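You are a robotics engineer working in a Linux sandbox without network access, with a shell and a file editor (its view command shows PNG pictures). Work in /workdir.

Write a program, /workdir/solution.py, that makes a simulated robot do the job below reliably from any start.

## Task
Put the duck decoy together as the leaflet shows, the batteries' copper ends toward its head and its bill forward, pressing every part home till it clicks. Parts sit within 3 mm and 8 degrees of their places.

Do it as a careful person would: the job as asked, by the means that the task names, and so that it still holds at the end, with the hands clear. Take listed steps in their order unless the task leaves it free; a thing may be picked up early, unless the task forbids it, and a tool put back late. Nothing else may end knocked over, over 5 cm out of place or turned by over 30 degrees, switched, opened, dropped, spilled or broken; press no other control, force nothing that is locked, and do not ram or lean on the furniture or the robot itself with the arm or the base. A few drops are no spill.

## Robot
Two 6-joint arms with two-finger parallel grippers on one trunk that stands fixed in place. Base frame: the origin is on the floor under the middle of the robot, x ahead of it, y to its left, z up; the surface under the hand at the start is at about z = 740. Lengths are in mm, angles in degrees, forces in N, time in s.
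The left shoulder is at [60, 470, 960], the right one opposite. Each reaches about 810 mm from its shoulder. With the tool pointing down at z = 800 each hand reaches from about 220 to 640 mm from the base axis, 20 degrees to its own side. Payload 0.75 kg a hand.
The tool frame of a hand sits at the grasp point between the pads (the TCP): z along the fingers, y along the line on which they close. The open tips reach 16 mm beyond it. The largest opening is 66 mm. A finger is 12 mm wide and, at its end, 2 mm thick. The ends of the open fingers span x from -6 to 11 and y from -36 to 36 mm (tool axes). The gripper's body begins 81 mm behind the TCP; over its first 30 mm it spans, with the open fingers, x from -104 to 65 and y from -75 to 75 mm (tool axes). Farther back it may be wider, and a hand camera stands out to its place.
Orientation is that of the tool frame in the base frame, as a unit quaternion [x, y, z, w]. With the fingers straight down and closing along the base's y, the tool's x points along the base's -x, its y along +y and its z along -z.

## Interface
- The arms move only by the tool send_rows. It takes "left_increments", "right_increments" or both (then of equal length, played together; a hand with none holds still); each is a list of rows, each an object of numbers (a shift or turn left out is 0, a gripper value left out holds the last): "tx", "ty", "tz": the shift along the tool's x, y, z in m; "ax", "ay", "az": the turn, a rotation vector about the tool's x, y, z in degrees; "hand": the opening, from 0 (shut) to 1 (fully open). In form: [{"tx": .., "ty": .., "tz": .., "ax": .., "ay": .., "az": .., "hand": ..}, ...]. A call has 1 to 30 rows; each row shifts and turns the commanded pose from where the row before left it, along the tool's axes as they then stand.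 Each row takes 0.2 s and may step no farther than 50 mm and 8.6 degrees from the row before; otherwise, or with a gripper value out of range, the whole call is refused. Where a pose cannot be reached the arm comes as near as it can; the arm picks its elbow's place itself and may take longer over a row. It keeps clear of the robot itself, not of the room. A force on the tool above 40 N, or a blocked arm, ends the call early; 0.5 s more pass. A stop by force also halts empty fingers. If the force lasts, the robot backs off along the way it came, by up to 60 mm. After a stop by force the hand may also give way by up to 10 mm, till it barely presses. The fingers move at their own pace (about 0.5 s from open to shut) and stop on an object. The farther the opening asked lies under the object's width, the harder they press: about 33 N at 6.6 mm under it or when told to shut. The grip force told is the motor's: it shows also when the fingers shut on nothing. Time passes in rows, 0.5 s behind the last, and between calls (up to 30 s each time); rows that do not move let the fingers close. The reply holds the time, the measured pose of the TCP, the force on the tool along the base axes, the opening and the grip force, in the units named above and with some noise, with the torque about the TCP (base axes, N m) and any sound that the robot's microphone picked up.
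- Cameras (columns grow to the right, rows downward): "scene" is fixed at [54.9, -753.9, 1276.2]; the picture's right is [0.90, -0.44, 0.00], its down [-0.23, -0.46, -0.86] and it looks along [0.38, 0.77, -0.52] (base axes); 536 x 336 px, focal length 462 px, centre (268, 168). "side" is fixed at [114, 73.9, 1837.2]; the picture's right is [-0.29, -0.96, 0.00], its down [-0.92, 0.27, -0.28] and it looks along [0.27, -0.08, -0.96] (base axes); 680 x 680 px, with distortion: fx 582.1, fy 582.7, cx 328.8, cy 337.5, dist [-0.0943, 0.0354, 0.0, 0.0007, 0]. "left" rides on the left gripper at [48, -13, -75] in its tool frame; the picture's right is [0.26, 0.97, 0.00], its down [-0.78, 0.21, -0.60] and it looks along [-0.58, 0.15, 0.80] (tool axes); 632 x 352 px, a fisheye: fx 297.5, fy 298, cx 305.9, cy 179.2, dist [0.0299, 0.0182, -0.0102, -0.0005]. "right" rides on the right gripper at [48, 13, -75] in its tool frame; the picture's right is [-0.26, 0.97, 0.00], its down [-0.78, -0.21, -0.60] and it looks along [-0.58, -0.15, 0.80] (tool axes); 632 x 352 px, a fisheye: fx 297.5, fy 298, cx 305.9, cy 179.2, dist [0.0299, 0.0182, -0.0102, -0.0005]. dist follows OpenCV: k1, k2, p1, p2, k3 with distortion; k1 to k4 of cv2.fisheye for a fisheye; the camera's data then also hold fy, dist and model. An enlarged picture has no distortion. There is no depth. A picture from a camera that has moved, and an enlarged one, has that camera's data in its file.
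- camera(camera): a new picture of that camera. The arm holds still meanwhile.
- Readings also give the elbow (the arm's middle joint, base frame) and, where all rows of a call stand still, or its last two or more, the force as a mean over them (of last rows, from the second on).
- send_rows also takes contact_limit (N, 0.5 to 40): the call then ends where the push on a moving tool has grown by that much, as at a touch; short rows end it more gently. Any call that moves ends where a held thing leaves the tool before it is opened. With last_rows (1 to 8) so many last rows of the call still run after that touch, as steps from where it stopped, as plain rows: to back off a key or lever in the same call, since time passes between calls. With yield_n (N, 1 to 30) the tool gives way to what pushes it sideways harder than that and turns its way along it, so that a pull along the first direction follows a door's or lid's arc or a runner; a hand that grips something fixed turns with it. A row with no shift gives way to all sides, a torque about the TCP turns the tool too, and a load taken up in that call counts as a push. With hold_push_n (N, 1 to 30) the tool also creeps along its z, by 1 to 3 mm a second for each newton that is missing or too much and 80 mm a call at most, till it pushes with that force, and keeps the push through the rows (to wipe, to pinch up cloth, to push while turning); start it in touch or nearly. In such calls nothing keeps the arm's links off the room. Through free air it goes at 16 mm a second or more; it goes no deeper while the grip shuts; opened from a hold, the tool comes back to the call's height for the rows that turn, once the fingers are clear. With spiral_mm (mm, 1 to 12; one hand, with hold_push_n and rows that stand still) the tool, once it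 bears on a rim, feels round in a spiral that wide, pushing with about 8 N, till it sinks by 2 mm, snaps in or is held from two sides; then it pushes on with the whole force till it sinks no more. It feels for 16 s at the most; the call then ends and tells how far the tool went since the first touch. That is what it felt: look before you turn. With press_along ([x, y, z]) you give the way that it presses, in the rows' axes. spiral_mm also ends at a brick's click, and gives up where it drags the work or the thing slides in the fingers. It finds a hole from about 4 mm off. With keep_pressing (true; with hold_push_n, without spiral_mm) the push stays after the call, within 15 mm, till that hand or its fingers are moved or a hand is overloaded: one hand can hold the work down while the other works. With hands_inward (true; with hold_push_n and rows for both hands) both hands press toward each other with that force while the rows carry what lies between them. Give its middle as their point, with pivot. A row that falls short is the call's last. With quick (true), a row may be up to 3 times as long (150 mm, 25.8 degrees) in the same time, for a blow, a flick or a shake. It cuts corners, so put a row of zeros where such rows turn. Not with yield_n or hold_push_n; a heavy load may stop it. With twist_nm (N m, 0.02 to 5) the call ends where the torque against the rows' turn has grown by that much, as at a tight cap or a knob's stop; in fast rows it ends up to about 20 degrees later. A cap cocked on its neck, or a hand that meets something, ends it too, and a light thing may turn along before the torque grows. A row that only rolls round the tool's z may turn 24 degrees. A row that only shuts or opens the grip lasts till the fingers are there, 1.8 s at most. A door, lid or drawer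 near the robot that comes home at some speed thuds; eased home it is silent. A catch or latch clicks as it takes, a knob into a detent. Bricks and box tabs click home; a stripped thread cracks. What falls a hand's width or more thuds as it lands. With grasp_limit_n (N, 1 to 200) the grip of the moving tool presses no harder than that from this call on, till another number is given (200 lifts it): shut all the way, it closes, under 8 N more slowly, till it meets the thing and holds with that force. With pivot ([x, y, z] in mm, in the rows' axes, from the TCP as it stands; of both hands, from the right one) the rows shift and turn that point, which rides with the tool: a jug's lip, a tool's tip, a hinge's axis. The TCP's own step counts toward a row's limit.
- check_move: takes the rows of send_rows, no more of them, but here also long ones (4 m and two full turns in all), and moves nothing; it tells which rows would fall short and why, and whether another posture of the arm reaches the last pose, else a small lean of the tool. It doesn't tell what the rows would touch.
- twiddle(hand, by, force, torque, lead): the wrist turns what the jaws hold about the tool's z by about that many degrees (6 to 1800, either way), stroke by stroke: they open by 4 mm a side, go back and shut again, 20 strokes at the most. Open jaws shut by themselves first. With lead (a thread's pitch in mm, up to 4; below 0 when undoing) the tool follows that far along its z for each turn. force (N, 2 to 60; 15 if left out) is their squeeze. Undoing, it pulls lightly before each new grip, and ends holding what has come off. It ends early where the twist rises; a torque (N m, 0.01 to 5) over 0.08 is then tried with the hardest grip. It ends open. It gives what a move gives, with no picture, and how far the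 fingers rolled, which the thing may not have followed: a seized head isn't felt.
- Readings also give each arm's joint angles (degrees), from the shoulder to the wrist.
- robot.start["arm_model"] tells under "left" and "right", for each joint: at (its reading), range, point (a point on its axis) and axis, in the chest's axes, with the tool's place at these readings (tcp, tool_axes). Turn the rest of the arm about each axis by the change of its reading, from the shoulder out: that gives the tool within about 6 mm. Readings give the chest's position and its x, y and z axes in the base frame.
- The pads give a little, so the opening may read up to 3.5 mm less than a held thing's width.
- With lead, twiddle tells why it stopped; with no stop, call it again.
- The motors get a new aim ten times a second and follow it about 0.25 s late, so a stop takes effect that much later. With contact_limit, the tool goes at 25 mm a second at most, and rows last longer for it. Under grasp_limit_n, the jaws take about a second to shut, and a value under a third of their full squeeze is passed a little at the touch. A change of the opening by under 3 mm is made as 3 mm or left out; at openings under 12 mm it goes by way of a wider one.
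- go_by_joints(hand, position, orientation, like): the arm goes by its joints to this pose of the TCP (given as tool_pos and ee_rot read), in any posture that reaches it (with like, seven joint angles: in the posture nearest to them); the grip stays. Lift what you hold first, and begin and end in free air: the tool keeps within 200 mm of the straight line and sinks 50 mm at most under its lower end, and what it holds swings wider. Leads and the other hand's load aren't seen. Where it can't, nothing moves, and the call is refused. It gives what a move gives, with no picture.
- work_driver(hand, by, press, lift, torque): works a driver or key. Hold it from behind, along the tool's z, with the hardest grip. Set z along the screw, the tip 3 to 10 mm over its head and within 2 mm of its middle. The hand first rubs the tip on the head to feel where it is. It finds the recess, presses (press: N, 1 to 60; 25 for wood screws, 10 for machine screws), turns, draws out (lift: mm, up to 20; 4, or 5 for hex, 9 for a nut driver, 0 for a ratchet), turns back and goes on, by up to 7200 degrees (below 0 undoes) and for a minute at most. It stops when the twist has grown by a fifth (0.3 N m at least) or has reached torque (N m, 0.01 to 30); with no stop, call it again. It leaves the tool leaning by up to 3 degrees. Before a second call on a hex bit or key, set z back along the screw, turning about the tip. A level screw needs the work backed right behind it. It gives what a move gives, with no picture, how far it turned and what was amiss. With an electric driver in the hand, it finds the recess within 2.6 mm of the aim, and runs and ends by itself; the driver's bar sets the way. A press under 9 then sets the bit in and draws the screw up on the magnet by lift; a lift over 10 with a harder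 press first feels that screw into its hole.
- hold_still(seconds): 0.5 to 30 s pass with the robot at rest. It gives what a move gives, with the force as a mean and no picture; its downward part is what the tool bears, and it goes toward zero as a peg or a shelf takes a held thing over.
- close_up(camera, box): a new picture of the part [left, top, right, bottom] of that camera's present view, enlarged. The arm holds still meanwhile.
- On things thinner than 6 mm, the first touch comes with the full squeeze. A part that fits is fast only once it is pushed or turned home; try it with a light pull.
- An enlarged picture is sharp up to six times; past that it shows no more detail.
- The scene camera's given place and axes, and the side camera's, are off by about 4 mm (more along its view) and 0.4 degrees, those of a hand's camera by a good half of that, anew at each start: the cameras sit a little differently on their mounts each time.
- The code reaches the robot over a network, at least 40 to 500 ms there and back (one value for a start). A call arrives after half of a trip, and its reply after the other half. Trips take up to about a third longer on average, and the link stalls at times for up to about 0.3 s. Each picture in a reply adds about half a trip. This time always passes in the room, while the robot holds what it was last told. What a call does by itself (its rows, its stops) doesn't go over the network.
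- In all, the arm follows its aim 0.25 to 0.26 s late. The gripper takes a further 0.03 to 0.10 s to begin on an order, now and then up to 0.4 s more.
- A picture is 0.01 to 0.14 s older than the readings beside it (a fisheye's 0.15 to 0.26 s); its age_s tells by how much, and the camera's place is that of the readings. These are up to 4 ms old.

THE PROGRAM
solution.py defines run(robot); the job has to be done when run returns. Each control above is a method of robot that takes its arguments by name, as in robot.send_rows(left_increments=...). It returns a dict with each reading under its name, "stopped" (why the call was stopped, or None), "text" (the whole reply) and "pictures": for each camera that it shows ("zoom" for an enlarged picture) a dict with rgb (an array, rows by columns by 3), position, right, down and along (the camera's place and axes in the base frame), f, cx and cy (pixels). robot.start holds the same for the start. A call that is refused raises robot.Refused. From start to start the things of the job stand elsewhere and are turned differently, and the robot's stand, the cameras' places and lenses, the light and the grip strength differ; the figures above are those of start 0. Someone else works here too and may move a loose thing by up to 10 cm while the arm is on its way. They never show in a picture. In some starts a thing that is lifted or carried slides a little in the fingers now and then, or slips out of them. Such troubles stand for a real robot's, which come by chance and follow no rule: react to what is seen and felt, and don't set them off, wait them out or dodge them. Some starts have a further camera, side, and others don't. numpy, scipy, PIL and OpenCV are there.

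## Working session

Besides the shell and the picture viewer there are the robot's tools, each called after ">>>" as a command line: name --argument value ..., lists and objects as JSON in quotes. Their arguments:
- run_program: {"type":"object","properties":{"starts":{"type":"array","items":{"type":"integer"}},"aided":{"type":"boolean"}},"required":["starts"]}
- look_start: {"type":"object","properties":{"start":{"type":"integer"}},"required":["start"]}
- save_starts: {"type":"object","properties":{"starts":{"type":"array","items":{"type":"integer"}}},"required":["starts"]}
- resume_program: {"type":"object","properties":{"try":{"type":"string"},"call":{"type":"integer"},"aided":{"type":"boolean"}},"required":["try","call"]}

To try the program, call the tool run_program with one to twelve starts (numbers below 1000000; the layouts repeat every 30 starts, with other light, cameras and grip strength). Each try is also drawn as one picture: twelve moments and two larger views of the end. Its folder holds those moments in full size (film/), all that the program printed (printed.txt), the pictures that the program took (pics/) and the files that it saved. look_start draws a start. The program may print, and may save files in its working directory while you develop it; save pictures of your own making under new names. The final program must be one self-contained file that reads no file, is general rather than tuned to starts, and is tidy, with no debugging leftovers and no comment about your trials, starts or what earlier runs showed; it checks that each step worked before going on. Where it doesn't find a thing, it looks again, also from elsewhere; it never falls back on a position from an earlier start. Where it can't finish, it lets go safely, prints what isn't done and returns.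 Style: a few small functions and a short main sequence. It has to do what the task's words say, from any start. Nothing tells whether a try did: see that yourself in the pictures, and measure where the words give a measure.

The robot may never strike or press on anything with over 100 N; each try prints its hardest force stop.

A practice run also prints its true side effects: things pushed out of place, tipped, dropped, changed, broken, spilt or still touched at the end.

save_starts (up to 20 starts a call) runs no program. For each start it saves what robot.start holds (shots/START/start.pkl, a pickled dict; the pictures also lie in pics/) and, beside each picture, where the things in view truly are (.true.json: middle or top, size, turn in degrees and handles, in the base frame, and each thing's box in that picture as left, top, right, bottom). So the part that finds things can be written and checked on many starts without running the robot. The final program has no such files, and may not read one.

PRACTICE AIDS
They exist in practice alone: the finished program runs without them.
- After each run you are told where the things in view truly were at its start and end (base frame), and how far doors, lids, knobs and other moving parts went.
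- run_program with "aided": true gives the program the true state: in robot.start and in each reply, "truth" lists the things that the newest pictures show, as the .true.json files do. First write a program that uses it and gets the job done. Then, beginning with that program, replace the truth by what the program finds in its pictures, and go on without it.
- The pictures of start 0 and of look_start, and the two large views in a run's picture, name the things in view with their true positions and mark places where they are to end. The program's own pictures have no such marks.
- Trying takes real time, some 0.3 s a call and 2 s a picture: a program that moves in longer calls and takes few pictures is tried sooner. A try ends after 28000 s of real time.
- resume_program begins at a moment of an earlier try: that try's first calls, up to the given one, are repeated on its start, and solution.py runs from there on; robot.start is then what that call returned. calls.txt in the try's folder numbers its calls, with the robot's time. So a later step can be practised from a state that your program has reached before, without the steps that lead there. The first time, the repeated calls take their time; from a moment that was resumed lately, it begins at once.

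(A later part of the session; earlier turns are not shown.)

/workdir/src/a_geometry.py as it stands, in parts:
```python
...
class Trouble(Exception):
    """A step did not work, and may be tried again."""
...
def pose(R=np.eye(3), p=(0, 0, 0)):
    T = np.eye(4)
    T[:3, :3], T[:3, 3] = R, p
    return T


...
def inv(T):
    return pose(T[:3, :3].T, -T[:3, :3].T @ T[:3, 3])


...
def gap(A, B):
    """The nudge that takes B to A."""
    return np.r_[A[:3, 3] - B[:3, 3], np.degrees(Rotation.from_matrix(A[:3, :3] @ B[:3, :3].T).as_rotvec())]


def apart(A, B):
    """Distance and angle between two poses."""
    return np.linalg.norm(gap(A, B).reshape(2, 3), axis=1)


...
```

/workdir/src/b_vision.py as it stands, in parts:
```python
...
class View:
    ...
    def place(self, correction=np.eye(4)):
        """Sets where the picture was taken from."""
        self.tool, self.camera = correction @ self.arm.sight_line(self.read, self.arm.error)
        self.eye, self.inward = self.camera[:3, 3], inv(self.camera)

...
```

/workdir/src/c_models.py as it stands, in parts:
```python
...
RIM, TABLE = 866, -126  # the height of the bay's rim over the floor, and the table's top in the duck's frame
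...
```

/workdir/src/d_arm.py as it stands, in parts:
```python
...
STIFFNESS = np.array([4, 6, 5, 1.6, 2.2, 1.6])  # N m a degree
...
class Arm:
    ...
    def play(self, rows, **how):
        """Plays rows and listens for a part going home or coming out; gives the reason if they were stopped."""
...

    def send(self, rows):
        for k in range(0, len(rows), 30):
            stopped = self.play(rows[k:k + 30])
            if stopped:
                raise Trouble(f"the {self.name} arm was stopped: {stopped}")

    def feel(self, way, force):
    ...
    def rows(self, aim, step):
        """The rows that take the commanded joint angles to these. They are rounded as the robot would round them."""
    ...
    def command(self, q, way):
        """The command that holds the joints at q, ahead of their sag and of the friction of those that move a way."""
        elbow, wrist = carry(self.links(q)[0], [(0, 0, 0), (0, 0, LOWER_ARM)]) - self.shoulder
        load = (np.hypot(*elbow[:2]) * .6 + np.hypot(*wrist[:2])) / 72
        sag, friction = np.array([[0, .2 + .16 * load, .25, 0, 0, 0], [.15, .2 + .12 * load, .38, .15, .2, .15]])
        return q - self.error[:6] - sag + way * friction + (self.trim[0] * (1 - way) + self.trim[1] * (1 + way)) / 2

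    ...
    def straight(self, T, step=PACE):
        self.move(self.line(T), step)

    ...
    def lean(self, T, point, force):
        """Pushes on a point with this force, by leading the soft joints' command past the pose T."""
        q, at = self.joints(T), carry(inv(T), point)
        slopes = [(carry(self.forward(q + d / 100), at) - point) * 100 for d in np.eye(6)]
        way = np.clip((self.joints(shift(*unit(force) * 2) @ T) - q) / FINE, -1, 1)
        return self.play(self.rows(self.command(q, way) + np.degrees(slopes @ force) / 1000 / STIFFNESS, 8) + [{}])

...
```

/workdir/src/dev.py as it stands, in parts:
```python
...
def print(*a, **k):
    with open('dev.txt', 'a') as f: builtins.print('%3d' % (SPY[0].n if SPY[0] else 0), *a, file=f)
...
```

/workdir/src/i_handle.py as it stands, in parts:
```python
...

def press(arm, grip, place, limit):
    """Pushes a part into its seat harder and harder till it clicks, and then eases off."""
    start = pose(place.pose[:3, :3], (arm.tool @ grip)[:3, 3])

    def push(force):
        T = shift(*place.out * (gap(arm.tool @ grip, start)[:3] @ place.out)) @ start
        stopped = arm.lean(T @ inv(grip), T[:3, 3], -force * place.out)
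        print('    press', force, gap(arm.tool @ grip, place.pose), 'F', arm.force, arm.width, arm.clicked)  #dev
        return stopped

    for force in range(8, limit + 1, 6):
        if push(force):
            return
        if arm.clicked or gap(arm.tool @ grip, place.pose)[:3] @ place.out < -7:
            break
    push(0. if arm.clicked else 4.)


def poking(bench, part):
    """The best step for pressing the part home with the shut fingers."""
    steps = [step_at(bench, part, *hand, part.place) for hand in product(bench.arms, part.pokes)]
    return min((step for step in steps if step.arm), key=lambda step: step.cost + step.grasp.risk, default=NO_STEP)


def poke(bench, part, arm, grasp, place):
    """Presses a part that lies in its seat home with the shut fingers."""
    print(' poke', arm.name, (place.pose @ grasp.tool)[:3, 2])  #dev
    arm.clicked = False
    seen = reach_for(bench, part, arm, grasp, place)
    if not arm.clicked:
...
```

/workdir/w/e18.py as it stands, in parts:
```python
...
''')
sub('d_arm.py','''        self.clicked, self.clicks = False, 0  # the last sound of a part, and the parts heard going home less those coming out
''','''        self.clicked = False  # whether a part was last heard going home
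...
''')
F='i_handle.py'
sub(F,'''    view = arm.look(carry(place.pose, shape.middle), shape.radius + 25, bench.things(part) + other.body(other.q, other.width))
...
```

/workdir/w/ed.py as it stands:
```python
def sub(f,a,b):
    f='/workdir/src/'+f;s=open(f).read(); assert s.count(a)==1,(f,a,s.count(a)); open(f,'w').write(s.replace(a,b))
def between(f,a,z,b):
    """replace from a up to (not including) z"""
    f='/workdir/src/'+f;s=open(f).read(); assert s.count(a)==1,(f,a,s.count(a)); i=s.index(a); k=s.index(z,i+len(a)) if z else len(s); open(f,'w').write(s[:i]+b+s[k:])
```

```bash
cd /workdir/src; cat e_bench.py g_plan.py j_main.py; cat ../w/hp.py
```

```text
# ---------------------------------------------------------------- the bench: where things are, and the free ways

class Bench:
    """The two arms, and what they have found of the duck, the leaflet and the parts."""

    def __init__(self, robot, parts):
        self.robot, self.arms = robot, [Arm(robot, "right"), Arm(robot, "left")]
        self.duck, self.leaflet, self.parts, self.sightings = None, None, parts, []
        self.random = np.random.default_rng(0)

    @property
    def table(self):
        return self.duck[2, 3] + TABLE

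    def other(self, arm):
        return self.arms[arm is self.arms[0]]

    def refresh(self):
        reply = self.robot.hold_still(seconds=.5)
        for arm in self.arms:
            arm.note(reply)

    def things(self, *but):
        """Shapes and poses of what has been found on the bench."""
        return ([(shape, T) for shape, T in ((DUCK, self.duck), (LEAFLET, self.leaflet)) if T is not None]
                + [(part.shape, part.place.pose) for part in self.parts if part.place and part not in but])

    def room(self, points, *but, limit=30., besides=()):
        """How near the points come to anything, up to limit."""
        if self.duck is None:
            return min(limit, points[:, 2].min() - RIM - 135)
        limit, zones = min(limit, points[:, 2].min() - self.table), [(FIXTURES, self.duck), (STAND, np.eye(4))]
        if self.leaflet is None:
            zones += [(LEAFLET, self.duck @ shift(145, y, TABLE)) for y in (-90, 90)]
        for shape, T in [*self.things(*but), *zones, *besides]:
            limit = shape.distance(T, points, limit)
        return limit

    def clearance(self, arm, q, limit=30.):
        """How near the arm, with what it holds, comes to anything, the other arm included."""
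        points, other = arm.points(q, arm.width), self.other(arm)
        if arm.held:
            points = np.r_[points, carry(arm.forward(q) @ arm.held[1], arm.held[0].shape.skin())]
        return self.room(points, limit=limit, besides=other.body(other.q, other.width) + other.load())

    def free_way(self, arm, goal):
        """The stops on a free way to these joint angles; random ways grow from both its ends till two meet."""
        ends = [(arm.forward(q)[:3, 3], self.clearance(arm, q) - 2) for q in (arm.q, goal)]
        trees = [[arm.q]], [[goal]]

        def free(q):
            need = min([25] + [room + .2 * np.linalg.norm(arm.forward(q)[:3, 3] - at) for at, room in ends])
            return self.clearance(arm, q) >= need

        def passable(a, b):
            between = np.linspace(a, b, int(np.max(np.abs(b - a) / STRIDE)) + 2)
            return all(free(q) for q in self.random.permutation(between))

        if passable(arm.q, goal):
            return [goal]
        for count in range(1500):
            mine, others = trees[count % 2], trees[1 - count % 2]
            way = mine[int(len(mine) * self.random.uniform() ** 2)]
            back, rise, wobble = self.random.uniform(0, [60, 150, min(count / 20, 3)])
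            T = shift(z=rise) @ arm.forward(way[-1]) @ shift(z=-back)
            T = nudge(T, self.random.normal(0, wobble, 6) * [15, 15, 15, 5, 5, 5])
            stop = arm.joints(T)
            if arm.spare(T) > 0 and passable(way[-1], stop):
                mine.append(way + [stop])
                for other in others[0], others[-1]:
                    if passable(stop, other[-1]):
                        return (mine[-1] + other[::-1])[::1 - count % 2 * 2][1:]
        raise Trouble(f"there is no free way for the {arm.name} arm")

    def travel(self, arm, goal):
        arm.anchor()
        arm.move(self.free_way(arm, goal), 45)

    def park(self, arm):
        if arm.q[0] > -25:
            self.travel(arm, np.array([-35, -20, 105, 0, 95, 0.]))

    def use(self, arm):
        """Gets the other arm out of this one's way, unless it holds a part."""
        if not self.other(arm).held:
            self.park(self.other(arm))
        return arm

    def viewpoints(self, arm, target, distances, slant=50, room=45, count=60):
        """Joint angles from which the arm's camera sees the target past its fingers."""
        found, ray, other = [], arm.mount[:3, :3] @ unit(np.array([0, -.33, 1])), self.other(arm)
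        busy = other.body(other.q, other.width) if other.held else []
        screens = [(shape, T, target + 20 * UP) for shape, T in self.things()[:2]]
        screens += [(shape, T, target) for shape, T in busy + [(STAND, np.eye(4))]]
        for _ in range(3000):
            lean = turn(z=self.random.uniform(-180, 180)) @ turn(y=180 - slant * self.random.uniform() ** .5)
            camera = shift(*target) @ lean @ turn(z=self.random.uniform(-180, 180))
            camera = camera @ shift(z=-self.random.uniform(*distances))
            tool = camera @ turn(*np.degrees(np.cross(ray, [0, 0, 1]))) @ shift(*-arm.mount[:3, 3])
            if (arm.spare(tool) > 5
                    and self.room(arm.points(arm.joints(tool), WIDEST), limit=room, besides=busy + other.load()) >= room
                    and not any(shape.hides(T, camera[:3, 3], [point])[0] for shape, T, point in screens)):
                found.append(arm.joints(tool))
            if len(found) == count:
                break
        return found

    def view_from(self, arm, q, target, radius, covers=()):
        self.travel(self.use(arm), q)
        return arm.look(target, radius, covers)

    def view_of(self, target, radius, distances, but=(), toward=np.zeros(3)):
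        """A view of the target from a posture near the present one, if possible from the side toward; or None."""
        for slant, arm in product((55 if toward.any() else 25, 60), self.arms[::1 if target[1] < 0 else -1]):
            spots = not arm.held and self.viewpoints(arm, target, distances, slant, 35, 12)
            if spots:
                eyes = unit(np.array([(arm.forward(q) @ arm.mount)[:3, 3] for q in spots]) - target)
                cost = np.abs(spots - arm.q) @ [1, 1, 1, .5, .5, .3] - 400 * eyes @ toward
                return self.view_from(arm, spots[cost.argmin()], target, radius, self.things(*but))
        return None

    def find_duck(self):
        """Looks over the bench until the body's bay shows."""
        guesses = [shift(x, y, RIM) @ turn(z=yaw)
                   for x, y, yaw in product((380, 450, 520), range(-320, 401, 60), range(-9, 10, 3))]
        for y, arm in product((0, -200, 200, 0, -350, 350), self.arms):
            target = np.array([450, y, RIM])
            spots = y * arm.side < 150 and self.viewpoints(arm, target, (350, 430), 35, count=15)
            if spots:
                view = self.view_from(arm, min(spots, key=lambda q: np.abs(q - arm.q).sum()), target, 260)
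                shown = [T for T in guesses if view.shows(T[None, :3, 3])[0]]
                match = best_fit(DUCK, [view], search(DUCK, view, shown, 70, 8), [20, 20, 20, 5, 5, 5])
                print('  first', arm.name, y, '%.2f' % match.share, match.count)  #dev
                if match.share > .78 and match.count > 170:
                    self.duck = shift(*match.pose[:2, 3], RIM)
                    self.sightings = [(arm, view.read, view.inward @ match.pose)]
                    return self.calibrate()
        raise Trouble("the duck's body is not in sight")

    def sight_duck(self, view):
        """Finds the duck in a view and learns from it."""
        axis = self.duck[:3, 3] - view.eye
        guesses = [nudge(self.duck, np.r_[axis * k, unit(axis) * a]) for k in (0, -.06, .06) for a in range(-9, 10, 3)]
        found = [self.duck] + search(DUCK, view, guesses, np.linalg.norm(axis) / 6, 4)
        match = best_fit(DUCK, [view], found, [10, 10, 10, 4, 4, 4])
        print('  sight', view.arm.name, '%.2f' % match.share, match.count)  #dev
        if match.share > .72:
            self.sightings.append((view.arm, view.read, view.inward @ match.pose))
            self.calibrate()

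    def calibrate(self):
        """Fits the duck's pose and both arms' errors to all sightings of the duck."""
        usual = np.tile([.6, .6, .6, 2, 2, 3, 2, 2, 2, .25, .25, .25], 2)

        def misfit(x):
            duck, errors = shift(*x[:3]) @ turn(z=x[3]), dict(zip(self.arms, x[4:].reshape(2, 12)))
            each = [gap(arm.sight_line(read, errors[arm])[1] @ T, duck) for arm, read, T in self.sightings]
            return np.r_[np.ravel(each / np.repeat([.4, .25], 3)), (x[2] - RIM) / 2, x[4:] / usual]

        x = np.r_[self.duck[:3, 3], gap(self.duck, np.eye(4))[5], self.arms[0].error, self.arms[1].error]
        x = least_squares(misfit, x, loss="soft_l1", f_scale=2, max_nfev=20).x
        self.duck, self.arms[0].error, self.arms[1].error = shift(*x[:3]) @ turn(z=x[3]), x[4:16], x[16:]
        off = np.abs(misfit(x)[:6 * len(self.sightings)]).reshape(-1, 6).max(1)
        self.misfit = off  #dev
        if len(off) > 5 and off.max() > 6:
            print('  dropped', off)  #dev
            del self.sightings[off.argmax()]
            self.calibrate()

    def learn_arm(self, arm):
        """Views the duck from postures as unlike as may be, which shows the arm's errors."""
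        chosen, target = [arm.q], carry(self.duck, (15, 0, 0))
        for count, distances, slant in ((7, (190, 330), 50), (3, (190, 330), 50), (5, (300, 450), 65)):
            spots = self.viewpoints(arm, target, distances, slant, count=120)
            for _ in range(count if spots else 0):
                unlike = [np.linalg.norm((chosen - q) * [3, 2, 2, 1, 2, .5], axis=1).min() for q in spots]
                chosen.append(spots[np.argmax(unlike)])
            for q in sorted(chosen[-count:] if spots else [], key=lambda q: q[3]):
                self.sight_duck(self.view_from(arm, q, target, 110))
            if sum(seer is arm for seer, _, _ in self.sightings) >= 7:
                return
        raise Trouble(f"the {arm.name} hand's camera does not make out the duck")


# ---------------------------------------------------------------- planning: which hand takes a part how

BACK = 60  # the hand comes at a part, and leaves it, from this far along its fingers
Step = namedtuple("Step", "cost arm grasp place")
NO_STEP, COST = Step(np.inf, None, None, None), attrgetter("cost")
LEANS = [shift(z=12) @ turn(x=angle) @ shift(z=-13) for angle in (-12, 12)]
HANDOVER = 13  # the cost of changing hands


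def seat_of(bench, part):
    return part.seat._replace(pose=bench.duck @ part.seat.pose, out=bench.duck[:3, :3] @ part.seat.out)


def strain(spare, room):
    """The cost of coming near the joints' limits and near things."""
    return max(12 - spare, 0) ** 2 / 16 + 12 / room - 1.5 if spare > 2 and room > .5 else np.inf


def step_at(bench, part, arm, grasp, place, slack=0.):
    """The cheapest way, among the part's twins, to take or leave it at a place with this grasp."""
    T = place.pose @ part.twins @ grasp.tool
    away = shift(*place.out * place.clear) @ T if place.clear else T @ shift(z=-BACK)
    ways = np.array([T @ shift(z=-back) for back in np.linspace(0, BACK, 5)] + [away])
    spare, best = arm.spare(ways).min(0) + 2 * slack, NO_STEP
    for k in np.flatnonzero(T[:, 2, 2] < .3):
        room = 8
        for q, share in zip(arm.joints(ways[:, k]) if spare[k] > 2 else [], (1, 1, 2, 2, 2, 2)):
            if strain(spare[k], room) < best.cost:
                free = bench.room(arm.points(q, grasp.width + PLAY), part, limit=8 * share)
                room = min(room, free / share + slack)
        if strain(spare[k], room) < best.cost:
            room = bench.room(carry(away[k] @ inv(grasp.tool), part.shape.skin()), part, limit=room)
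        if strain(spare[k], room) < best.cost:
            best = Step(strain(spare[k], room), arm, grasp, place._replace(pose=place.pose @ part.twins[k]))
    return best


def taking(bench, part, arm, grasp, slack):
    """The step that takes the part up with this grasp; where there is no room for it, the hand leans to a side."""
    step = step_at(bench, part, arm, grasp, part.place, slack)
    if step.cost > 8 and not part.place.mouth:
        leaning = [grasp._replace(tool=grasp.tool @ lean, lean=lean) for lean in LEANS]
        other = min((step_at(bench, part, arm, g, part.place, slack) for g in leaning), key=COST)
        step = min(step, other._replace(cost=other.cost + 8), key=COST)
    return step


def between_hands(first, second):
    """How near two hands come to each other while one takes a part over from the other, with these grasps."""
    room = 8 * (first.tool[:3, 2] @ second.tool[:3, 2] < .2)
    for back, play in ((0, 0), (0, PLAY), (8, PLAY), (20, PLAY), (BACK, PLAY)):
        for stays, goes in ((first, second), (second, first)):
            if room > 2:
                points = carry(goes.tool @ shift(z=-back), hand_points(goes.width + play))
                room = hand_shape(stays.width).distance(stays.tool, points, room)
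    return room


def beside(part, hold, taker, grasp):
    """The step, as yet without a place, by which a hand takes the part with a twin of this grasp next to a hold."""
    options = [grasp._replace(tool=twin @ grasp.tool) for twin in part.twins]
    return min((Step(strain(99, between_hands(hold, g) - 1.5), taker, g, None) for g in options), key=COST)


def meeting(bench, part, giver, hold, step, spots):
    """The same step at the best of these poses in the air: easy to reach, low, and not over the duck."""
    hands = [(arm, g.tool @ shift(z=-back)) for arm, g in ((giver, hold), step[1:3]) for back in (0, BACK)]
    spare = np.min([arm.spare(spots @ T) for arm, T in hands], axis=0)
    _, aside, height = carry(inv(bench.duck), spots[:, :3] @ np.r_[part.shape.middle, 1]).T
    liked = np.argsort(height / 20 - np.minimum(abs(aside), 150) / 15 - np.minimum(spare, 22))
    for k in liked[spare[liked] > 8][:12]:
        postures = [(arm, arm.joints(spots[k] @ T)) for arm, T in hands]
        forearms = {arm: arm.body(q, 0)[:1] for arm, q in postures}
        points = carry(spots[k], part.shape.skin())
        if all(bench.room(np.r_[arm.points(q, WIDEST), points], part, besides=forearms[bench.other(arm)]) >= 30
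               for arm, q in postures):
            return step._replace(cost=step.cost + strain(spare[k], 8), place=Place(spots[k]))
    return NO_STEP


def air_spots(bench, part, count=4000):
    """Poses of the part in the air between the two shoulders."""
    spots = np.tile(np.eye(4), (count, 1, 1))
    spots[:, :3, :3] = Rotation.from_quat(bench.random.normal(size=(count, 4))).as_matrix()
    spots[:, :3, 3] = bench.random.uniform([340, -180, RIM + 10], [480, 180, RIM + 240], (count, 3))
    return spots @ shift(*-part.shape.middle)


def hold_of(arm):
    return Grasp(inv(arm.held[1]), round(arm.width + 1), arm.held[0].firm)


def plan(bench, part, slack=0.):
    """The steps that bring the part to its seat: taking it unless it is held, changing hands, and fitting it.

    They are the cheapest way through a graph of the hands' grasps, from node n (lying) to n + 1 (fitted). A change of
    hands is worked out only when that way uses it. The more has gone wrong with the part, the more the grasps vary.
    """
    held = [(arm, hold_of(arm)) for arm in bench.arms if arm.held]
    hands, seat, spots = list(product(bench.arms, part.grasps)) + held, seat_of(bench, part), air_spots(bench, part)
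    n, steps, sides = len(hands), {}, np.array([arm.side for arm, _ in hands])
    costs = np.pad(np.where(sides[:, None] != sides, HANDOVER + 2., np.inf), (0, 2), constant_values=np.inf)
    for k, (arm, grasp) in enumerate(hands):
        steps[n, k] = NO_STEP if held else taking(bench, part, arm, grasp, slack)
        leeway = max(slack, k >= n - len(held))
        steps[k, n + 1] = step_at(bench, part, arm, grasp, seat, leeway) if grasp.firm else NO_STEP
        costs[n, k], costs[k, n + 1] = steps[n, k].cost + 1, steps[k, n + 1].cost + 1
    risks = np.r_[[grasp.risk for _, grasp in hands] + bench.random.uniform(0, 3 * part.misses, n), 0, 0]
    while True:
        graph = csgraph_from_dense(costs + risks, np.inf)
        before = dijkstra(graph, indices=n - len(held), return_predecessors=True)[1]
        chain = [n + 1]
        while before[chain[0]] >= 0:
            chain.insert(0, before[chain[0]])
        links = list(zip(chain, chain[1:]))
        vague = [link for link in links if not steps.get(link, NO_STEP).place]
        if not vague:
            bench.cost = dijkstra(graph, indices=n - len(held))[-1]  #dev
            return [steps[link] for link in links]
        a, b = vague[0]
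        if (a, b) in steps:
            found = {b: meeting(bench, part, *hands[a], steps[a, b], spots)}
        else:
            found = {b: beside(part, hands[a][1], *hands[b]) for b in np.flatnonzero(sides != sides[a])}
        for b, step in found.items():
            steps[a, b], costs[a, b] = step, step.cost + HANDOVER + (step.place is None)


# ---------------------------------------------------------------- the job

def attempt(bench, step, *args, tries=1):
    """Runs a step till it gets through without trouble; tells whether it did."""
    for _ in range(tries):
        try:
            step(*args)
            return True
        except (Trouble, bench.robot.Refused) as trouble:
            print(trouble)
    return False


def get_bearings(bench):
    """Finds the duck, learns the arms' errors on it, and finds the leaflet and the parts."""
    if not attempt(bench, bench.find_duck, tries=3):
        raise GiveUp("the duck's body is not found")
    for arm in bench.arms:
        if not attempt(bench, bench.learn_arm, arm, tries=3):
            raise GiveUp(f"the {arm.name} arm cannot be calibrated")
    print('duck', gap(bench.duck, np.eye(4)), bench.misfit.max(), bench.arms[0].error, bench.arms[1].error)  #dev
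    attempt(bench, find_leaflet, bench, tries=3)
    attempt(bench, survey, bench, bench.parts, tries=3)
    show(bench)  #dev


def clear_hands(bench):
    """Lays down what is still held, and takes both arms away."""
    for arm in bench.arms:
        if arm.held:
            lift(arm)
            set_down(bench, arm)
    for arm in bench.arms:
        bench.park(arm)


def all_parts():
    """In the leaflet's order."""
    return [battery(41.4, .08), battery(-11.5), receiver(), hatch(), head(), wing(1), wing(-1)]


def run(robot):
    bench = Bench(robot, all_parts())
    BENCH[:] = [bench]  #dev
    try:
        get_bearings(bench)
        for part in bench.parts:
            install(bench, part)
            attempt(bench, secure, bench, tries=3)
    except GiveUp as reason:
        print(reason)
    attempt(bench, clear_hands, bench, tries=3)
    missing = [part.name for part in bench.parts if not part.home]
    print("Not fitted: " + ", ".join(missing) if missing else "The decoy is put together.")
import sys,glob,re
for t in sys.argv[2:]:
  for f in sorted(glob.glob(f'/workdir/runs/{t}_start*/dev.txt')):
    part=None;rec=None
    for l in open(f):
        l=re.sub(r' +',' ',l.replace('[ ','[')).strip()
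        m=re.match(r'\d+ (battery|receiver|hatch|head|wing) \d+ ',l)
        if m: part=m[1]
        if ' poke ' in l and part==sys.argv[1]: rec=[f.split('/')[3][9:],l.split(None,2)[2][0]+l.split('[')[1][:-1].replace(' ',',')];continue
        if not rec: continue
        m=re.search(r'press (\S+) \[([^\]]*)\] F \[([^\]]*)\] (\S+) (\S+)',l)
        if m and '.' not in m[1]: g=list(map(float,m[2].split()));rec.append('%.0f,%.0f%s'%(g[0],g[1],'*' if m[5]=='True' else ''))
        if re.search('STATE|\d the |calls',l): print(*rec);rec=None
```

```bash
cd /workdir; python3 w/hp.py head 036 037 038; python3 w/hp.py hatch 038
```

```text
62 l0.2,-0.2,-1., -0,0 -1,1 -2,2 -4,2 -5,4 -5,4 -5,4*
65 r0.2,0.2,-1., 0,-0 -1,-1 -2,-2 -2,-3*
66 l0.2,-0.2,-1., -2,2 -3,2 -3,2 -4,3 -4,4 -5,5 -7,6*
68 r0.5,0.,-0.9 0,1 0,-0 -2,-1 -4,-1*
69 l0.2,-0.2,-1., -1,1 -2,1 -3,2 -5,4 -5,5*
70 l0.2,-0.2,-1., -2,2 -3,3 -4,4 -5,4 -6,5 -7,6*
71 l0.,-0.,-1. 0,-0 1,0 3,1 3,2*
73 l0.2,-0.2,-1., -0,0 -1,1 -2,2 -4,3 -4,4*
70 l0.2,-0.2,-1., -1,1 -1,1 -1,1 -2,2 -4,3*
72 l0.5,-0.5,-0.7 0,-1 0,-0 -2,1 -2,2*
74 l0.2,-0.2,-1., -1,0 -1,1 -2,2 -3,3 -4,3*
75 r0.,0.3,-1., 0,0 -1,-0 -2,-1 -2,-1 -3,-3*
76 l0.2,-0.2,-1., -0,0 -4,2 -5,3 -5,5 -6,5 -6,6 -6,6 -6,6
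77 r0.2,0.2,-1., 0,-0 -0,-1 -1,-2 -3,-4*
78 r-0.,0.3,-1.,
78 r-0.,0.3,-1., -0,0 -1,-2 -2,-3 -1,-4 -2,-4 -2,-5 -2,-3
79 l0.2,-0.2,-1.,
79 l0.2,-0.2,-1., -1,0 -1,1 -2,3 -2,4 -6,5*
81 l0.2,-0.2,-1., -1,0 -0,-1 -1,-1 -2,1*
82 r0.4,0.4,-0.9 0,0 -2,-1 -2,-2 -4,-2*
83 l0.2,-0.2,-1., -0,0 -2,2 -2,1 -3,2 -3,2 -3,2 -4,2 -4,3
83 l0.2,-0.2,-1., -0,1 -0,1 -1,2 -2,3 -2,4*
84 l0.2,-0.2,-1., -0,0 -2,2 -2,2 -4,2 -4,2*
85 r0.,0.5,-0.9 -0,1 -0,1 -2,-1*
86 l0.,-0.,-1. -1,1 -1,2 0,5*
87 l0.2,-0.2,-1., 1,-0 -1,-0 -2,1 -3,2*
81 l0.,-0.,-1. 0,-0 0,-0 -0,-0*
86 l0.,-0.,-1. 0,-0 -0,-0 -0,-0*/workdir/w/hp.py:13: SyntaxWarning: invalid escape sequence '\d'
  if re.search('STATE|\d the |calls',l): print(*rec);rec=None
/workdir/w/hp.py:13: SyntaxWarning: invalid escape sequence '\d'
  if re.search('STATE|\d the |calls',l): print(*rec);rec=None
```

```bash
cd /workdir; for t in 037_start76 038_start83 038_start87 037_start78; do echo $t; grep -n -A14 ' poke ' runs/$t/dev.txt | grep -E 'poke|press' | tail -22 | cut -c1-170| tr -s ' '; done
```

```text
037_start76
199:319 poke left [-0. -0. -1.]
203-326 press 8 [ 0.3 -0.3 -0.2 -0.1 -0.1 0. ] F [-0.4 1.1 11.8] 0.0 False
204-327 press 14 [ 0.4 -0.2 -0.2 -0.2 -0.4 0. ] F [ 2.1 -2.3 16.3] 0.0 False
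205-328 press 20 [ 0.1 0.1 -0.3 -0.1 -0.2 0. ] F [-0.6 0.9 19.2] 0.0 False
207-329 press 26 [ 0.6 0.1 -1.3 -0.1 -0.2 0.1] F [ 3.5 -2.2 26.9] 0.0 True
208-330 press 0.0 [-0.1 0.6 -0.8 0.1 0. 0.1] F [-1.8 2.5 -1.5] 0.0 True
239:365 poke left [ 0.2 -0.2 -1. ]
244-373 press 8 [-0.3 0.2 -0.2 -0. 0. 0. ] F [ 5.8 -4.5 4.4] 0.0 False
245-374 press 14 [-3.6 2.5 -0.4 0.3 0.5 -0.2] F [ 1.2 -1. 4.9] 0.0 False
246-375 press 20 [-4.7 3.2 -0.6 0.3 0.7 -0.2] F [ 1.8 -1.4 7.5] 0.0 False
247-376 press 26 [-5.4 4.7 -1. 0.5 0.7 -0. ] F [ 0.8 -0.7 10.9] 0.0 False
248-377 press 32 [-5.8 5.2 -1.2 0.6 0.9 -0.1] F [ 0.3 -0.8 16.2] 0.0 False
249-378 press 38 [-6.2 5.5 -1.3 0.6 0.9 -0. ] F [ 2.2 -1.4 19.6] 0.0 False
250-379 press 44 [-6.5 6.4 -3.8 0.8 1.1 -0.1] F [ 4. -4.6 28.3] 0.0 False
251-380 press 50 [-6.2 6.1 -3.8 0.7 1. -0.1] F [ 5.1 -4.1 34.9] 0.0 False
253-381 press 0.0 [-1.6 2. -0.2 0.1 0.1 -0.1] F [-1.8 1.6 -0.9] 0.0 True
038_start83
245:424 poke left [ 0.2 -0.2 -1. ]
253-434 press 8 [-0.1 0. -1.1 0.1 -0.1 -0.1] F [ 2.6 -2.4 10.7] 0.0 False
254-435 press 14 [-2. 1.6 -1.4 0.2 0.1 0. ] F [-0.8 0.4 9. ] 0.0 False
255-436 press 20 [-2.3 1.2 -1.6 0.1 0.1 -0. ] F [ 2.3 -3.1 20.2] 0.0 False
256-437 press 26 [-2.9 1.7 -3.1 0.1 0.2 -0. ] F [ 4.6 -4.8 23.6] 0.0 False
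257-438 press 32 [-3. 1.8 -3.2 0.1 0.1 -0.2] F [ 4.9 -4.7 28.6] 0.0 False
258-439 press 38 [-3.1 1.9 -3.4 0.2 0.1 -0.2] F [ 1.9 -3.3 31.9] 0.0 False
259-440 press 44 [-3.7 2.4 -3.9 0.3 0.2 -0.2] F [ 2.2 -2.1 29.9] 0.0 False
300:485 poke left [ 0.2 -0.2 -1. ]
307-494 press 8 [-0.4 1.2 -2.3 0.2 0.1 -0.1] F [ 3.5 -3.7 8.1] 0.0 False
308-495 press 14 [-0.2 1.1 -2.4 0.3 -0. -0.1] F [ 0.1 -0.3 13.3] 0.0 False
309-496 press 20 [-1.3 1.9 -2.4 0.2 0.1 0. ] F [ 0.5 -1.4 16.1] 0.0 False
310-497 press 26 [-2.5 2.7 -4. 0.5 0.3 0. ] F [ 1.1 -1.2 19.3] 0.0 False
312-498 press 32 [-2.2 3.6 -4.6 0.5 0.3 0. ] F [ 5.2 -2.6 28.6] 0.0 True
313-499 press 0.0 [-0.6 2.5 -2.2 0.2 0.1 0. ] F [-1.6 2.7 -1.2] 0.0 True
038_start87
169:280 poke left [ 0. -0. -1.]
174-287 press 8 [-0.1 0.3 -1.2 -0.1 -0.1 -0.1] F [ 0.3 -1.1 13. ] 0.0 True
175-288 press 0.0 [-0.4 1.3 -1.1 0.1 0. -0.1] F [-0.1 -0.9 0. ] 0.0 True
243:380 poke left [ 0.2 -0.2 -1. ]
248-387 press 8 [ 0.6 -0.3 -0.5 0. -0.1 0. ] F [ 1.7 -2.1 11.1] 0.0 False
249-388 press 14 [-1.1 -0.1 -0.9 -0.2 0.1 -0. ] F [ 2.8 -3. 16.5] 0.0 False
250-389 press 20 [-2.1 1.2 -1.9 0.2 0.2 -0. ] F [ 1.7 -1.5 16.8] 0.0 False
252-390 press 26 [-2.6 1.6 -3.9 0.2 0.4 -0.1] F [ 4.1 -4.1 25.2] 0.0 True
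253-391 press 0.0 [-1.2 0.6 -2.5 -0.1 -0. -0.1] F [-0.3 -0.4 -0.1] 0.0 True
037_start78
216:333 poke right [-0. 0.3 -1. ]
248:374 poke right [-0. 0.3 -1. ]
255-383 press 8 [-0.1 0. -0.5 0.1 -0.2 -0.2] F [ 3.9 2.5 15.6] 0.0 False
256-384 press 14 [-1.1 -1.9 -0.7 0. 0. -0.3] F [ 0.8 -0.2 13.7] 0.0 False
257-385 press 20 [-1.5 -3.2 -1.1 -0.2 0. -0.3] F [ 0.7 0.2 22.2] 0.0 False
258-386 press 26 [-1.3 -3.6 -1.2 -0.2 0. -0.4] F [ 2.4 0.6 28.4] 0.0 False
259-387 press 32 [-1.6 -4.4 -1.9 -0.3 0.1 -0.4] F [ 4.8 4.2 33.7] 0.0 False
260-388 press 38 [-2.2 -5. -2.8 -0.3 0.3 -0.4] F [ 2.2 0.7 30.7] 0.0 False
262-389 press 44 [-1.9 -2.7 -2.2 -0. 0.1 -0.3] F [ 0.3 -0.4 0.3] 0.0 False
```

```bash
cd /workdir/w; cp -r ../src ../old/src_038; cat > e19.py <<'EOF'
from ed import *
sub('e_bench.py','np.linalg.norm(axis) / 6, 4)','np.linalg.norm(axis) / 3.5, 6)')
between('i_handle.py','def press(arm, grip, place, limit):','def poking(','''def press(arm, grip, place, limit):
    """Pushes a part into its seat harder and harder till it clicks, and then eases off.

    Bare fingers tend to slide off to a side, and so they also push against their drift.
    """
    start, aside = pose(place.pose[:3, :3], (arm.tool @ grip)[:3, 3]), np.zeros(3)

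    def drift():
        way = gap(arm.tool @ grip, start)[:3]
        return way - place.out * (way @ place.out)

    def push(force):
        T = pose(start[:3, :3], (arm.tool @ grip)[:3, 3] - drift())
        stopped = arm.lean(T @ inv(grip), T[:3, 3], force)
        print('    press', '%.0f' % (-force @ place.out), gap(arm.tool @ grip, place.pose), 'F', arm.force, arm.width, arm.clicked, aside)  #dev
        return stopped

    if apart(arm.tool @ grip, start)[1] > 2:
        arm.straight(start @ inv(grip), 5)
    for force in range(8, limit + 1, 6):
        aside = np.clip(aside - .8 * drift(), -.25 * force, .25 * force) * (not arm.held)
        if not arm.clicked and push(aside - force * place.out):
            return
        if arm.clicked or gap(arm.tool @ grip, place.pose)[:3] @ place.out < -7:
            break
    push(-place.out * (0 if arm.clicked else 4))


''')
sub('g_plan.py','height / 20 -','height / 12 -')
sub('g_plan.py','[340, -180, RIM + 10]','[340, -180, RIM - 30]')
sub('d_arm.py','''    def send(self, rows):
        for k in range(0, len(rows), 30):
            stopped = self.play(rows[k:k + 30])
            if stopped:
                raise Trouble(f"the {self.name} arm was stopped: {stopped}")
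''','''    def play_all(self, rows):
        """The same for any number of rows."""
        return next(filter(None, (self.play(rows[k:k + 30]) for k in range(0, len(rows), 30))), None)

    def send(self, rows):
        stopped = self.play_all(rows)
        if stopped:
            raise Trouble(f"the {self.name} arm was stopped: {stopped}")
''')
sub('d_arm.py','''        return self.play(self.rows(self.command(q, way) + np.degrees(slopes @ force) / 1000 / STIFFNESS, 8) + [{}])''',
'''        lead = np.degrees(slopes @ force) / 1000 / STIFFNESS
        return self.play_all(self.rows(self.command(q, way) + lead, 8) + [{}])''')
EOF
python3 e19.py; cd ../src; grep -n "def unit" -A4 a_geometry.py; grep -n "def apart" -A6 a_geometry.py; grep -n "def gap" -A6 a_geometry.py; cat x5.py; sed -i "s/and '.' not in m\[1\]/and float(m[1])>5/; s/re.search('STATE/re.search(r'STATE/" ../w/hp.py; ./build.sh x5.py
```

```text
61:def unit(v):
62-    return v / np.maximum(np.linalg.norm(v, axis=-1, keepdims=True), 1e-9)
63-
64-
65-def nudge(T, d):
75:def apart(A, B):
76-    """Distance and angle between two poses."""
77-    return np.linalg.norm(gap(A, B).reshape(2, 3), axis=1)
78-
79-
80-# ---------------------------------------------------------------- shapes
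81-
70:def gap(A, B):
71-    """The nudge that takes B to A."""
72-    return np.r_[A[:3, 3] - B[:3, 3], np.degrees(Rotation.from_matrix(A[:3, :3] @ B[:3, :3].T).as_rotvec())]
73-
74-
75-def apart(A, B):
76-    """Distance and angle between two poses."""
BENCH = []
_run = run
def run(robot):
    try: _run(Spy(robot))
    except Exception: print(traceback.format_exc()); builtins.print('CRASH')
    finally:
        b = BENCH[0]; b.robot.save(); dump_views(b); builtins.print([p.name for p in b.parts if not p.home])
```

>>> run_program --starts '[88,89,90,91,92,93,94,95]'

```text
start 88: the program ran to its end; ended at 1121 s after 520 calls; force stops 0; side effects: none; picture: runs/039_start88/film.png
truly, at the start (base frame, mm): decoy battery middle [477.0, -49.0, 753.0], turned 89.0 degrees; decoy battery middle [621.0, 10.0, 753.0], turned 132.0 degrees; remote receiver middle [565.0, 272.0, 747.0], turned 76.0 degrees; battery hatch middle [459.0, 574.0, 752.0], turned 35.0 degrees; duck head middle [439.0, 39.0, 759.0], turned 177.0 degrees; decoy wing middle [316.0, 440.0, 759.0], turned 0.0 degrees; decoy wing middle [316.0, -50.0, 759.0], turned 180.0 degrees
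truly, at the end (base frame, mm): decoy battery middle [411.0, 195.0, 849.0], turned 0.0 degrees; decoy battery middle [463.0, 195.0, 849.0], turned 0.0 degrees; remote receiver middle [366.0, 195.0, 844.0], turned 1.0 degrees; battery hatch middle [423.0, 195.0, 873.0], turned -180.0 degrees; duck head middle [553.0, 196.0, 893.0], turned 0.0 degrees; decoy wing middle [460.0, 377.0, 824.0], turned 0.0 degrees; decoy wing middle [460.0, 13.0, 824.0], turned 0.0 degrees; brown fuse middle [323.0, -415.0, 762.0], turned 0.0 degrees; yellow fuse middle [363.0, -415.0, 762.0], turned 0.0 degrees; green fuse middle [403.0, -415.0, 762.0], turned 0.0 degrees; orange fuse middle [443.0, -415.0, 762.0], turned 0.0 degrees; fuse block lid middle [550.0, -620.0, 767.0], turned -90.0 degrees; scrap tray middle [423.0, 833.0, 755.0], turned -90.0 degrees; red fuse middle [483.0, -415.0, 762.0], turned 0.0 degrees
[]

start 89: the program ran to its end; ended at 1104 s after 493 calls; force stops 0; side effects: none; picture: runs/039_start89/film.png
truly, at the start (base frame, mm): decoy battery middle [395.0, -127.0, 753.0], turned 167.0 degrees; decoy battery middle [576.0, -239.0, 753.0], turned 179.0 degrees; remote receiver middle [354.0, 428.0, 747.0], turned 48.0 degrees; battery hatch middle [449.0, 196.0, 752.0], turned -14.0 degrees; duck head middle [489.0, -273.0, 767.0], turned -158.0 degrees; decoy wing middle [266.0, 290.0, 759.0], turned 0.0 degrees; decoy wing middle [266.0, -200.0, 759.0], turned 180.0 degrees; duck decoy leaflet middle [668.0, 17.0, 873.0], turned -90.0 degrees
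truly, at the end (base frame, mm): decoy battery middle [361.0, 45.0, 849.0], turned 1.0 degrees; decoy battery middle [413.0, 45.0, 849.0], turned -1.0 degrees; remote receiver middle [316.0, 45.0, 844.0], turned -180.0 degrees; battery hatch middle [373.0, 45.0, 873.0], turned -180.0 degrees; duck head middle [504.0, 46.0, 892.0], turned 0.0 degrees; decoy wing middle [410.0, 227.0, 824.0], turned 0.0 degrees; decoy wing middle [410.0, -137.0, 824.0], turned 0.0 degrees; brown fuse middle [273.0, -565.0, 762.0], turned 0.0 degrees; yellow fuse middle [313.0, -565.0, 762.0], turned 0.0 degrees; green fuse middle [353.0, -565.0, 762.0], turned 0.0 degrees; orange fuse middle [393.0, -565.0, 762.0], turned 0.0 degrees; red fuse middle [433.0, -565.0, 762.0], turned 0.0 degrees; scrap tray middle [373.0, 683.0, 755.0], turned -90.0 degrees; white fuse middle [473.0, -565.0, 762.0], turned 0.0 degrees; blue fuse middle [513.0, -565.0, 762.0], turned 0.0 degrees; fuse block lid middle [500.0, -770.0, 767.0], turned -90.0 degrees
[]

start 90: the program ran to its end; ended at 1331 s after 672 calls; force stops 0; side effects: none; picture: runs/039_start90/film.png
truly, at the start (base frame, mm): decoy battery middle [491.0, -312.0, 753.0], turned -63.0 degrees; decoy battery middle [526.0, -185.0, 753.0], turned 171.0 degrees; remote receiver middle [406.0, 260.0, 747.0], turned 93.0 degrees; battery hatch middle [475.0, 384.0, 752.0], turned 102.0 degrees; duck head middle [421.0, -176.0, 759.0], turned 92.0 degrees; decoy wing middle [316.0, 240.0, 759.0], turned 0.0 degrees; decoy wing middle [316.0, -250.0, 759.0], turned 180.0 degrees; green fuse middle [403.0, -615.0, 762.0], turned 0.0 degrees; orange fuse middle [443.0, -615.0, 762.0], turned 0.0 degrees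; yellow fuse middle [363.0, -615.0, 762.0], turned 0.0 degrees; red fuse middle [483.0, -615.0, 762.0], turned 0.0 degrees; brown fuse middle [323.0, -615.0, 762.0], turned 0.0 degrees; duck decoy leaflet middle [697.0, -87.0, 873.0], turned -83.0 degrees; white fuse middle [523.0, -615.0, 762.0], turned 0.0 degrees; blue fuse middle [563.0, -615.0, 762.0], turned 0.0 degrees
truly, at the end (base frame, mm): decoy battery middle [463.0, -5.0, 849.0], turned 0.0 degrees; remote receiver middle [366.0, -5.0, 844.0], turned 179.0 degrees; battery hatch middle [423.0, -5.0, 873.0], turned 180.0 degrees; duck head middle [555.0, -4.0, 891.0], turned 0.0 degrees; decoy wing middle [460.0, 177.0, 824.0], turned 0.0 degrees; decoy wing middle [460.0, -187.0, 824.0], turned 0.0 degrees; brown fuse middle [323.0, -615.0, 762.0], turned 0.0 degrees; yellow fuse middle [363.0, -615.0, 762.0], turned 0.0 degrees; green fuse middle [403.0, -615.0, 762.0], turned 0.0 degrees; orange fuse middle [443.0, -615.0, 762.0], turned 0.0 degrees; scrap tray middle [423.0, 633.0, 755.0], turned -90.0 degrees; red fuse middle [483.0, -615.0, 762.0], turned 0.0 degrees; white fuse middle [523.0, -615.0, 762.0], turned 0.0 degrees; blue fuse middle [563.0, -615.0, 762.0], turned 0.0 degrees
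[]

start 91: the program ran to its end; ended at 983 s after 486 calls; force stops 0; side effects: none; picture: runs/039_start91/film.png
truly, at the start (base frame, mm): decoy battery middle [378.0, -117.0, 753.0], turned 44.0 degrees; decoy battery middle [670.0, -229.0, 753.0], turned -86.0 degrees; remote receiver middle [372.0, 288.0, 747.0], turned 45.0 degrees; battery hatch middle [512.0, 514.0, 752.0], turned -64.0 degrees; duck head middle [513.0, -221.0, 758.0], turned -58.0 degrees; decoy wing middle [266.0, 390.0, 759.0], turned 0.0 degrees; decoy wing middle [266.0, -100.0, 759.0], turned -180.0 degrees; yellow fuse middle [313.0, -465.0, 762.0], turned 0.0 degrees; green fuse middle [353.0, -465.0, 762.0], turned 0.0 degrees; brown fuse middle [273.0, -465.0, 762.0], turned 0.0 degrees; orange fuse middle [393.0, -465.0, 762.0], turned 0.0 degrees; red fuse middle [433.0, -465.0, 762.0], turned 0.0 degrees; white fuse middle [473.0, -465.0, 762.0], turned 0.0 degrees; blue fuse middle [513.0, -465.0, 762.0], turned 0.0 degrees
truly, at the end (base frame, mm): decoy battery middle [361.0, 145.0, 849.0], turned -1.0 degrees; decoy battery middle [413.0, 145.0, 849.0], turned -1.0 degrees; remote receiver middle [316.0, 145.0, 844.0], turned 0.0 degrees; battery hatch middle [373.0, 145.0, 873.0], turned -180.0 degrees; duck head middle [505.0, 145.0, 891.0], turned -1.0 degrees; decoy wing middle [410.0, 327.0, 824.0], turned 0.0 degrees; decoy wing middle [410.0, -37.0, 824.0], turned 0.0 degrees; brown fuse middle [273.0, -465.0, 762.0], turned 0.0 degrees; yellow fuse middle [313.0, -465.0, 762.0], turned 0.0 degrees; green fuse middle [353.0, -465.0, 762.0], turned 0.0 degrees; orange fuse middle [393.0, -465.0, 762.0], turned 0.0 degrees;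 red fuse middle [433.0, -465.0, 762.0], turned 0.0 degrees; scrap tray middle [373.0, 783.0, 755.0], turned -90.0 degrees; fuse block lid middle [500.0, -670.0, 767.0], turned -90.0 degrees; white fuse middle [473.0, -465.0, 762.0], turned 0.0 degrees; blue fuse middle [513.0, -465.0, 762.0], turned 0.0 degrees
[]

start 92: the program ran to its end; ended at 1068 s after 512 calls; force stops 0; side effects: none; picture: runs/039_start92/film.png
truly, at the start (base frame, mm): decoy battery middle [396.0, -138.0, 753.0], turned 115.0 degrees; decoy battery middle [279.0, 31.0, 753.0], turned -111.0 degrees; remote receiver middle [398.0, 250.0, 747.0], turned 11.0 degrees; battery hatch middle [642.0, 450.0, 752.0], turned 13.0 degrees; duck head middle [566.0, -150.0, 765.0], turned -95.0 degrees; decoy wing middle [316.0, 340.0, 759.0], turned 0.0 degrees; decoy wing middle [316.0, -150.0, 759.0], turned -180.0 degrees; duck decoy leaflet middle [722.0, 109.0, 873.0], turned -91.0 degrees
truly, at the end (base frame, mm): decoy battery middle [463.0, 95.0, 849.0], turned 0.0 degrees; decoy battery middle [411.0, 95.0, 849.0], turned -1.0 degrees; remote receiver middle [366.0, 95.0, 844.0], turned -1.0 degrees; battery hatch middle [423.0, 95.0, 873.0], turned 0.0 degrees; duck head middle [555.0, 95.0, 891.0], turned -1.0 degrees; decoy wing middle [460.0, 277.0, 824.0], turned 0.0 degrees; decoy wing middle [460.0, -87.0, 824.0], turned 0.0 degrees; brown fuse middle [323.0, -515.0, 762.0], turned 0.0 degrees; yellow fuse middle [363.0, -515.0, 762.0], turned 0.0 degrees; green fuse middle [403.0, -515.0, 762.0], turned 0.0 degrees; orange fuse middle [443.0, -515.0, 762.0], turned 0.0 degrees; red fuse middle [483.0, -515.0, 762.0], turned 0.0 degrees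; scrap tray middle [423.0, 733.0, 755.0], turned -90.0 degrees; white fuse middle [523.0, -515.0, 762.0], turned 0.0 degrees; fuse block lid middle [550.0, -720.0, 767.0], turned -90.0 degrees; blue fuse middle [563.0, -515.0, 762.0], turned 0.0 degrees
[]

start 93: the program ran to its end; ended at 1189 s after 572 calls; force stops 0; side effects: none; picture: runs/039_start93/film.png
truly, at the start (base frame, mm): decoy battery middle [492.0, -397.0, 753.0], turned 21.0 degrees; decoy battery middle [476.0, -280.0, 753.0], turned 156.0 degrees; remote receiver middle [489.0, 236.0, 747.0], turned -126.0 degrees; battery hatch middle [539.0, 55.0, 752.0], turned -109.0 degrees; duck head middle [427.0, -489.0, 759.0], turned -78.0 degrees; decoy wing middle [316.0, 140.0, 759.0], turned 0.0 degrees; decoy wing middle [316.0, -350.0, 759.0], turned 180.0 degrees
truly, at the end (base frame, mm): decoy battery middle [411.0, -105.0, 849.0], turned 1.0 degrees; decoy battery middle [463.0, -105.0, 849.0], turned 0.0 degrees; remote receiver middle [366.0, -105.0, 844.0], turned 180.0 degrees; battery hatch middle [423.0, -105.0, 873.0], turned -180.0 degrees; duck head middle [554.0, -105.0, 891.0], turned 0.0 degrees; decoy wing middle [460.0, 77.0, 824.0], turned 0.0 degrees; decoy wing middle [460.0, -287.0, 824.0], turned 0.0 degrees; brown fuse middle [323.0, -715.0, 762.0], turned 0.0 degrees; yellow fuse middle [363.0, -715.0, 762.0], turned 0.0 degrees; green fuse middle [403.0, -715.0, 762.0], turned 0.0 degrees; orange fuse middle [443.0, -715.0, 762.0], turned 0.0 degrees; scrap tray middle [423.0, 533.0, 755.0], turned -90.0 degrees; red fuse middle [483.0, -715.0, 762.0], turned 0.0 degrees; white fuse middle [523.0, -715.0, 762.0], turned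 0.0 degrees
[]

start 94: the program ran to its end; ended at 1153 s after 511 calls; force stops 0; side effects: none; picture: runs/039_start94/film.png
truly, at the start (base frame, mm): decoy battery middle [404.0, -386.0, 753.0], turned -72.0 degrees; decoy battery middle [658.0, -395.0, 753.0], turned 173.0 degrees; remote receiver middle [459.0, 99.0, 747.0], turned -11.0 degrees; battery hatch middle [442.0, 298.0, 752.0], turned 59.0 degrees; duck head middle [506.0, -373.0, 756.0], turned 133.0 degrees; decoy wing middle [316.0, 190.0, 759.0], turned 0.0 degrees; decoy wing middle [316.0, -300.0, 759.0], turned 180.0 degrees; brown fuse middle [323.0, -665.0, 762.0], turned 0.0 degrees; yellow fuse middle [363.0, -665.0, 762.0], turned 0.0 degrees; green fuse middle [403.0, -665.0, 762.0], turned 0.0 degrees; orange fuse middle [443.0, -665.0, 762.0], turned 0.0 degrees; red fuse middle [483.0, -665.0, 762.0], turned 0.0 degrees; duck decoy leaflet middle [703.0, 9.0, 873.0], turned -85.0 degrees
truly, at the end (base frame, mm): decoy battery middle [463.0, -55.0, 849.0], turned 0.0 degrees; decoy battery middle [411.0, -55.0, 849.0], turned -1.0 degrees; remote receiver middle [366.0, -55.0, 844.0], turned -179.0 degrees; battery hatch middle [423.0, -55.0, 873.0], turned 180.0 degrees; duck head middle [554.0, -55.0, 892.0], turned 1.0 degrees; decoy wing middle [460.0, 127.0, 824.0], turned 0.0 degrees; decoy wing middle [460.0, -237.0, 824.0], turned 0.0 degrees; brown fuse middle [323.0, -665.0, 762.0], turned 0.0 degrees; yellow fuse middle [363.0, -665.0, 762.0], turned 0.0 degrees; green fuse middle [403.0, -665.0, 762.0], turned 0.0 degrees; orange fuse middle [443.0, -665.0, 762.0], turned 0.0 degrees; scrap tray middle [423.0, 583.0, 755.0],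 turned -90.0 degrees; red fuse middle [483.0, -665.0, 762.0], turned 0.0 degrees; white fuse middle [523.0, -665.0, 762.0], turned 0.0 degrees; blue fuse middle [563.0, -665.0, 762.0], turned 0.0 degrees
[]

start 95: the program ran to its end; ended at 1002 s after 476 calls; force stops 0; side effects: none; picture: runs/039_start95/film.png
truly, at the start (base frame, mm): decoy battery middle [366.0, -272.0, 753.0], turned 149.0 degrees; decoy battery middle [543.0, -347.0, 757.0], turned 135.0 degrees; remote receiver middle [440.0, 57.0, 747.0], turned 54.0 degrees; battery hatch middle [517.0, 312.0, 752.0], turned 8.0 degrees; duck head middle [383.0, -407.0, 759.0], turned 102.0 degrees; decoy wing middle [266.0, 190.0, 759.0], turned 0.0 degrees; decoy wing middle [266.0, -300.0, 759.0], turned 180.0 degrees; brown fuse middle [273.0, -665.0, 762.0], turned 0.0 degrees; yellow fuse middle [313.0, -665.0, 762.0], turned 0.0 degrees; duck decoy leaflet middle [671.0, -19.0, 873.0], turned -90.0 degrees; green fuse middle [353.0, -665.0, 762.0], turned 0.0 degrees; orange fuse middle [393.0, -665.0, 762.0], turned 0.0 degrees; red fuse middle [433.0, -665.0, 762.0], turned 0.0 degrees
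truly, at the end (base frame, mm): decoy battery middle [413.0, -55.0, 849.0], turned 0.0 degrees; decoy battery middle [361.0, -55.0, 849.0], turned -1.0 degrees; remote receiver middle [316.0, -55.0, 844.0], turned 180.0 degrees; battery hatch middle [373.0, -55.0, 873.0], turned -180.0 degrees; duck head middle [505.0, -56.0, 891.0], turned 0.0 degrees; decoy wing middle [410.0, 127.0, 824.0], turned 0.0 degrees; decoy wing middle [410.0, -237.0, 824.0], turned 0.0 degrees; brown fuse middle [273.0, -665.0, 762.0], turned 0.0 degrees; yellow fuse middle [313.0, -665.0, 762.0], turned 0.0 degrees; green fuse middle [353.0, -665.0, 762.0], turned 0.0 degrees; orange fuse middle [393.0, -665.0, 762.0], turned 0.0 degrees; scrap tray middle [373.0, 583.0, 755.0], turned -90.0 degrees; red fuse middle [433.0, -665.0, 762.0], turned 0.0 degrees; white fuse middle [473.0, -665.0, 762.0], turned 0.0 degrees; blue fuse middle [513.0, -665.0, 762.0], turned 0.0 degrees
[]
```

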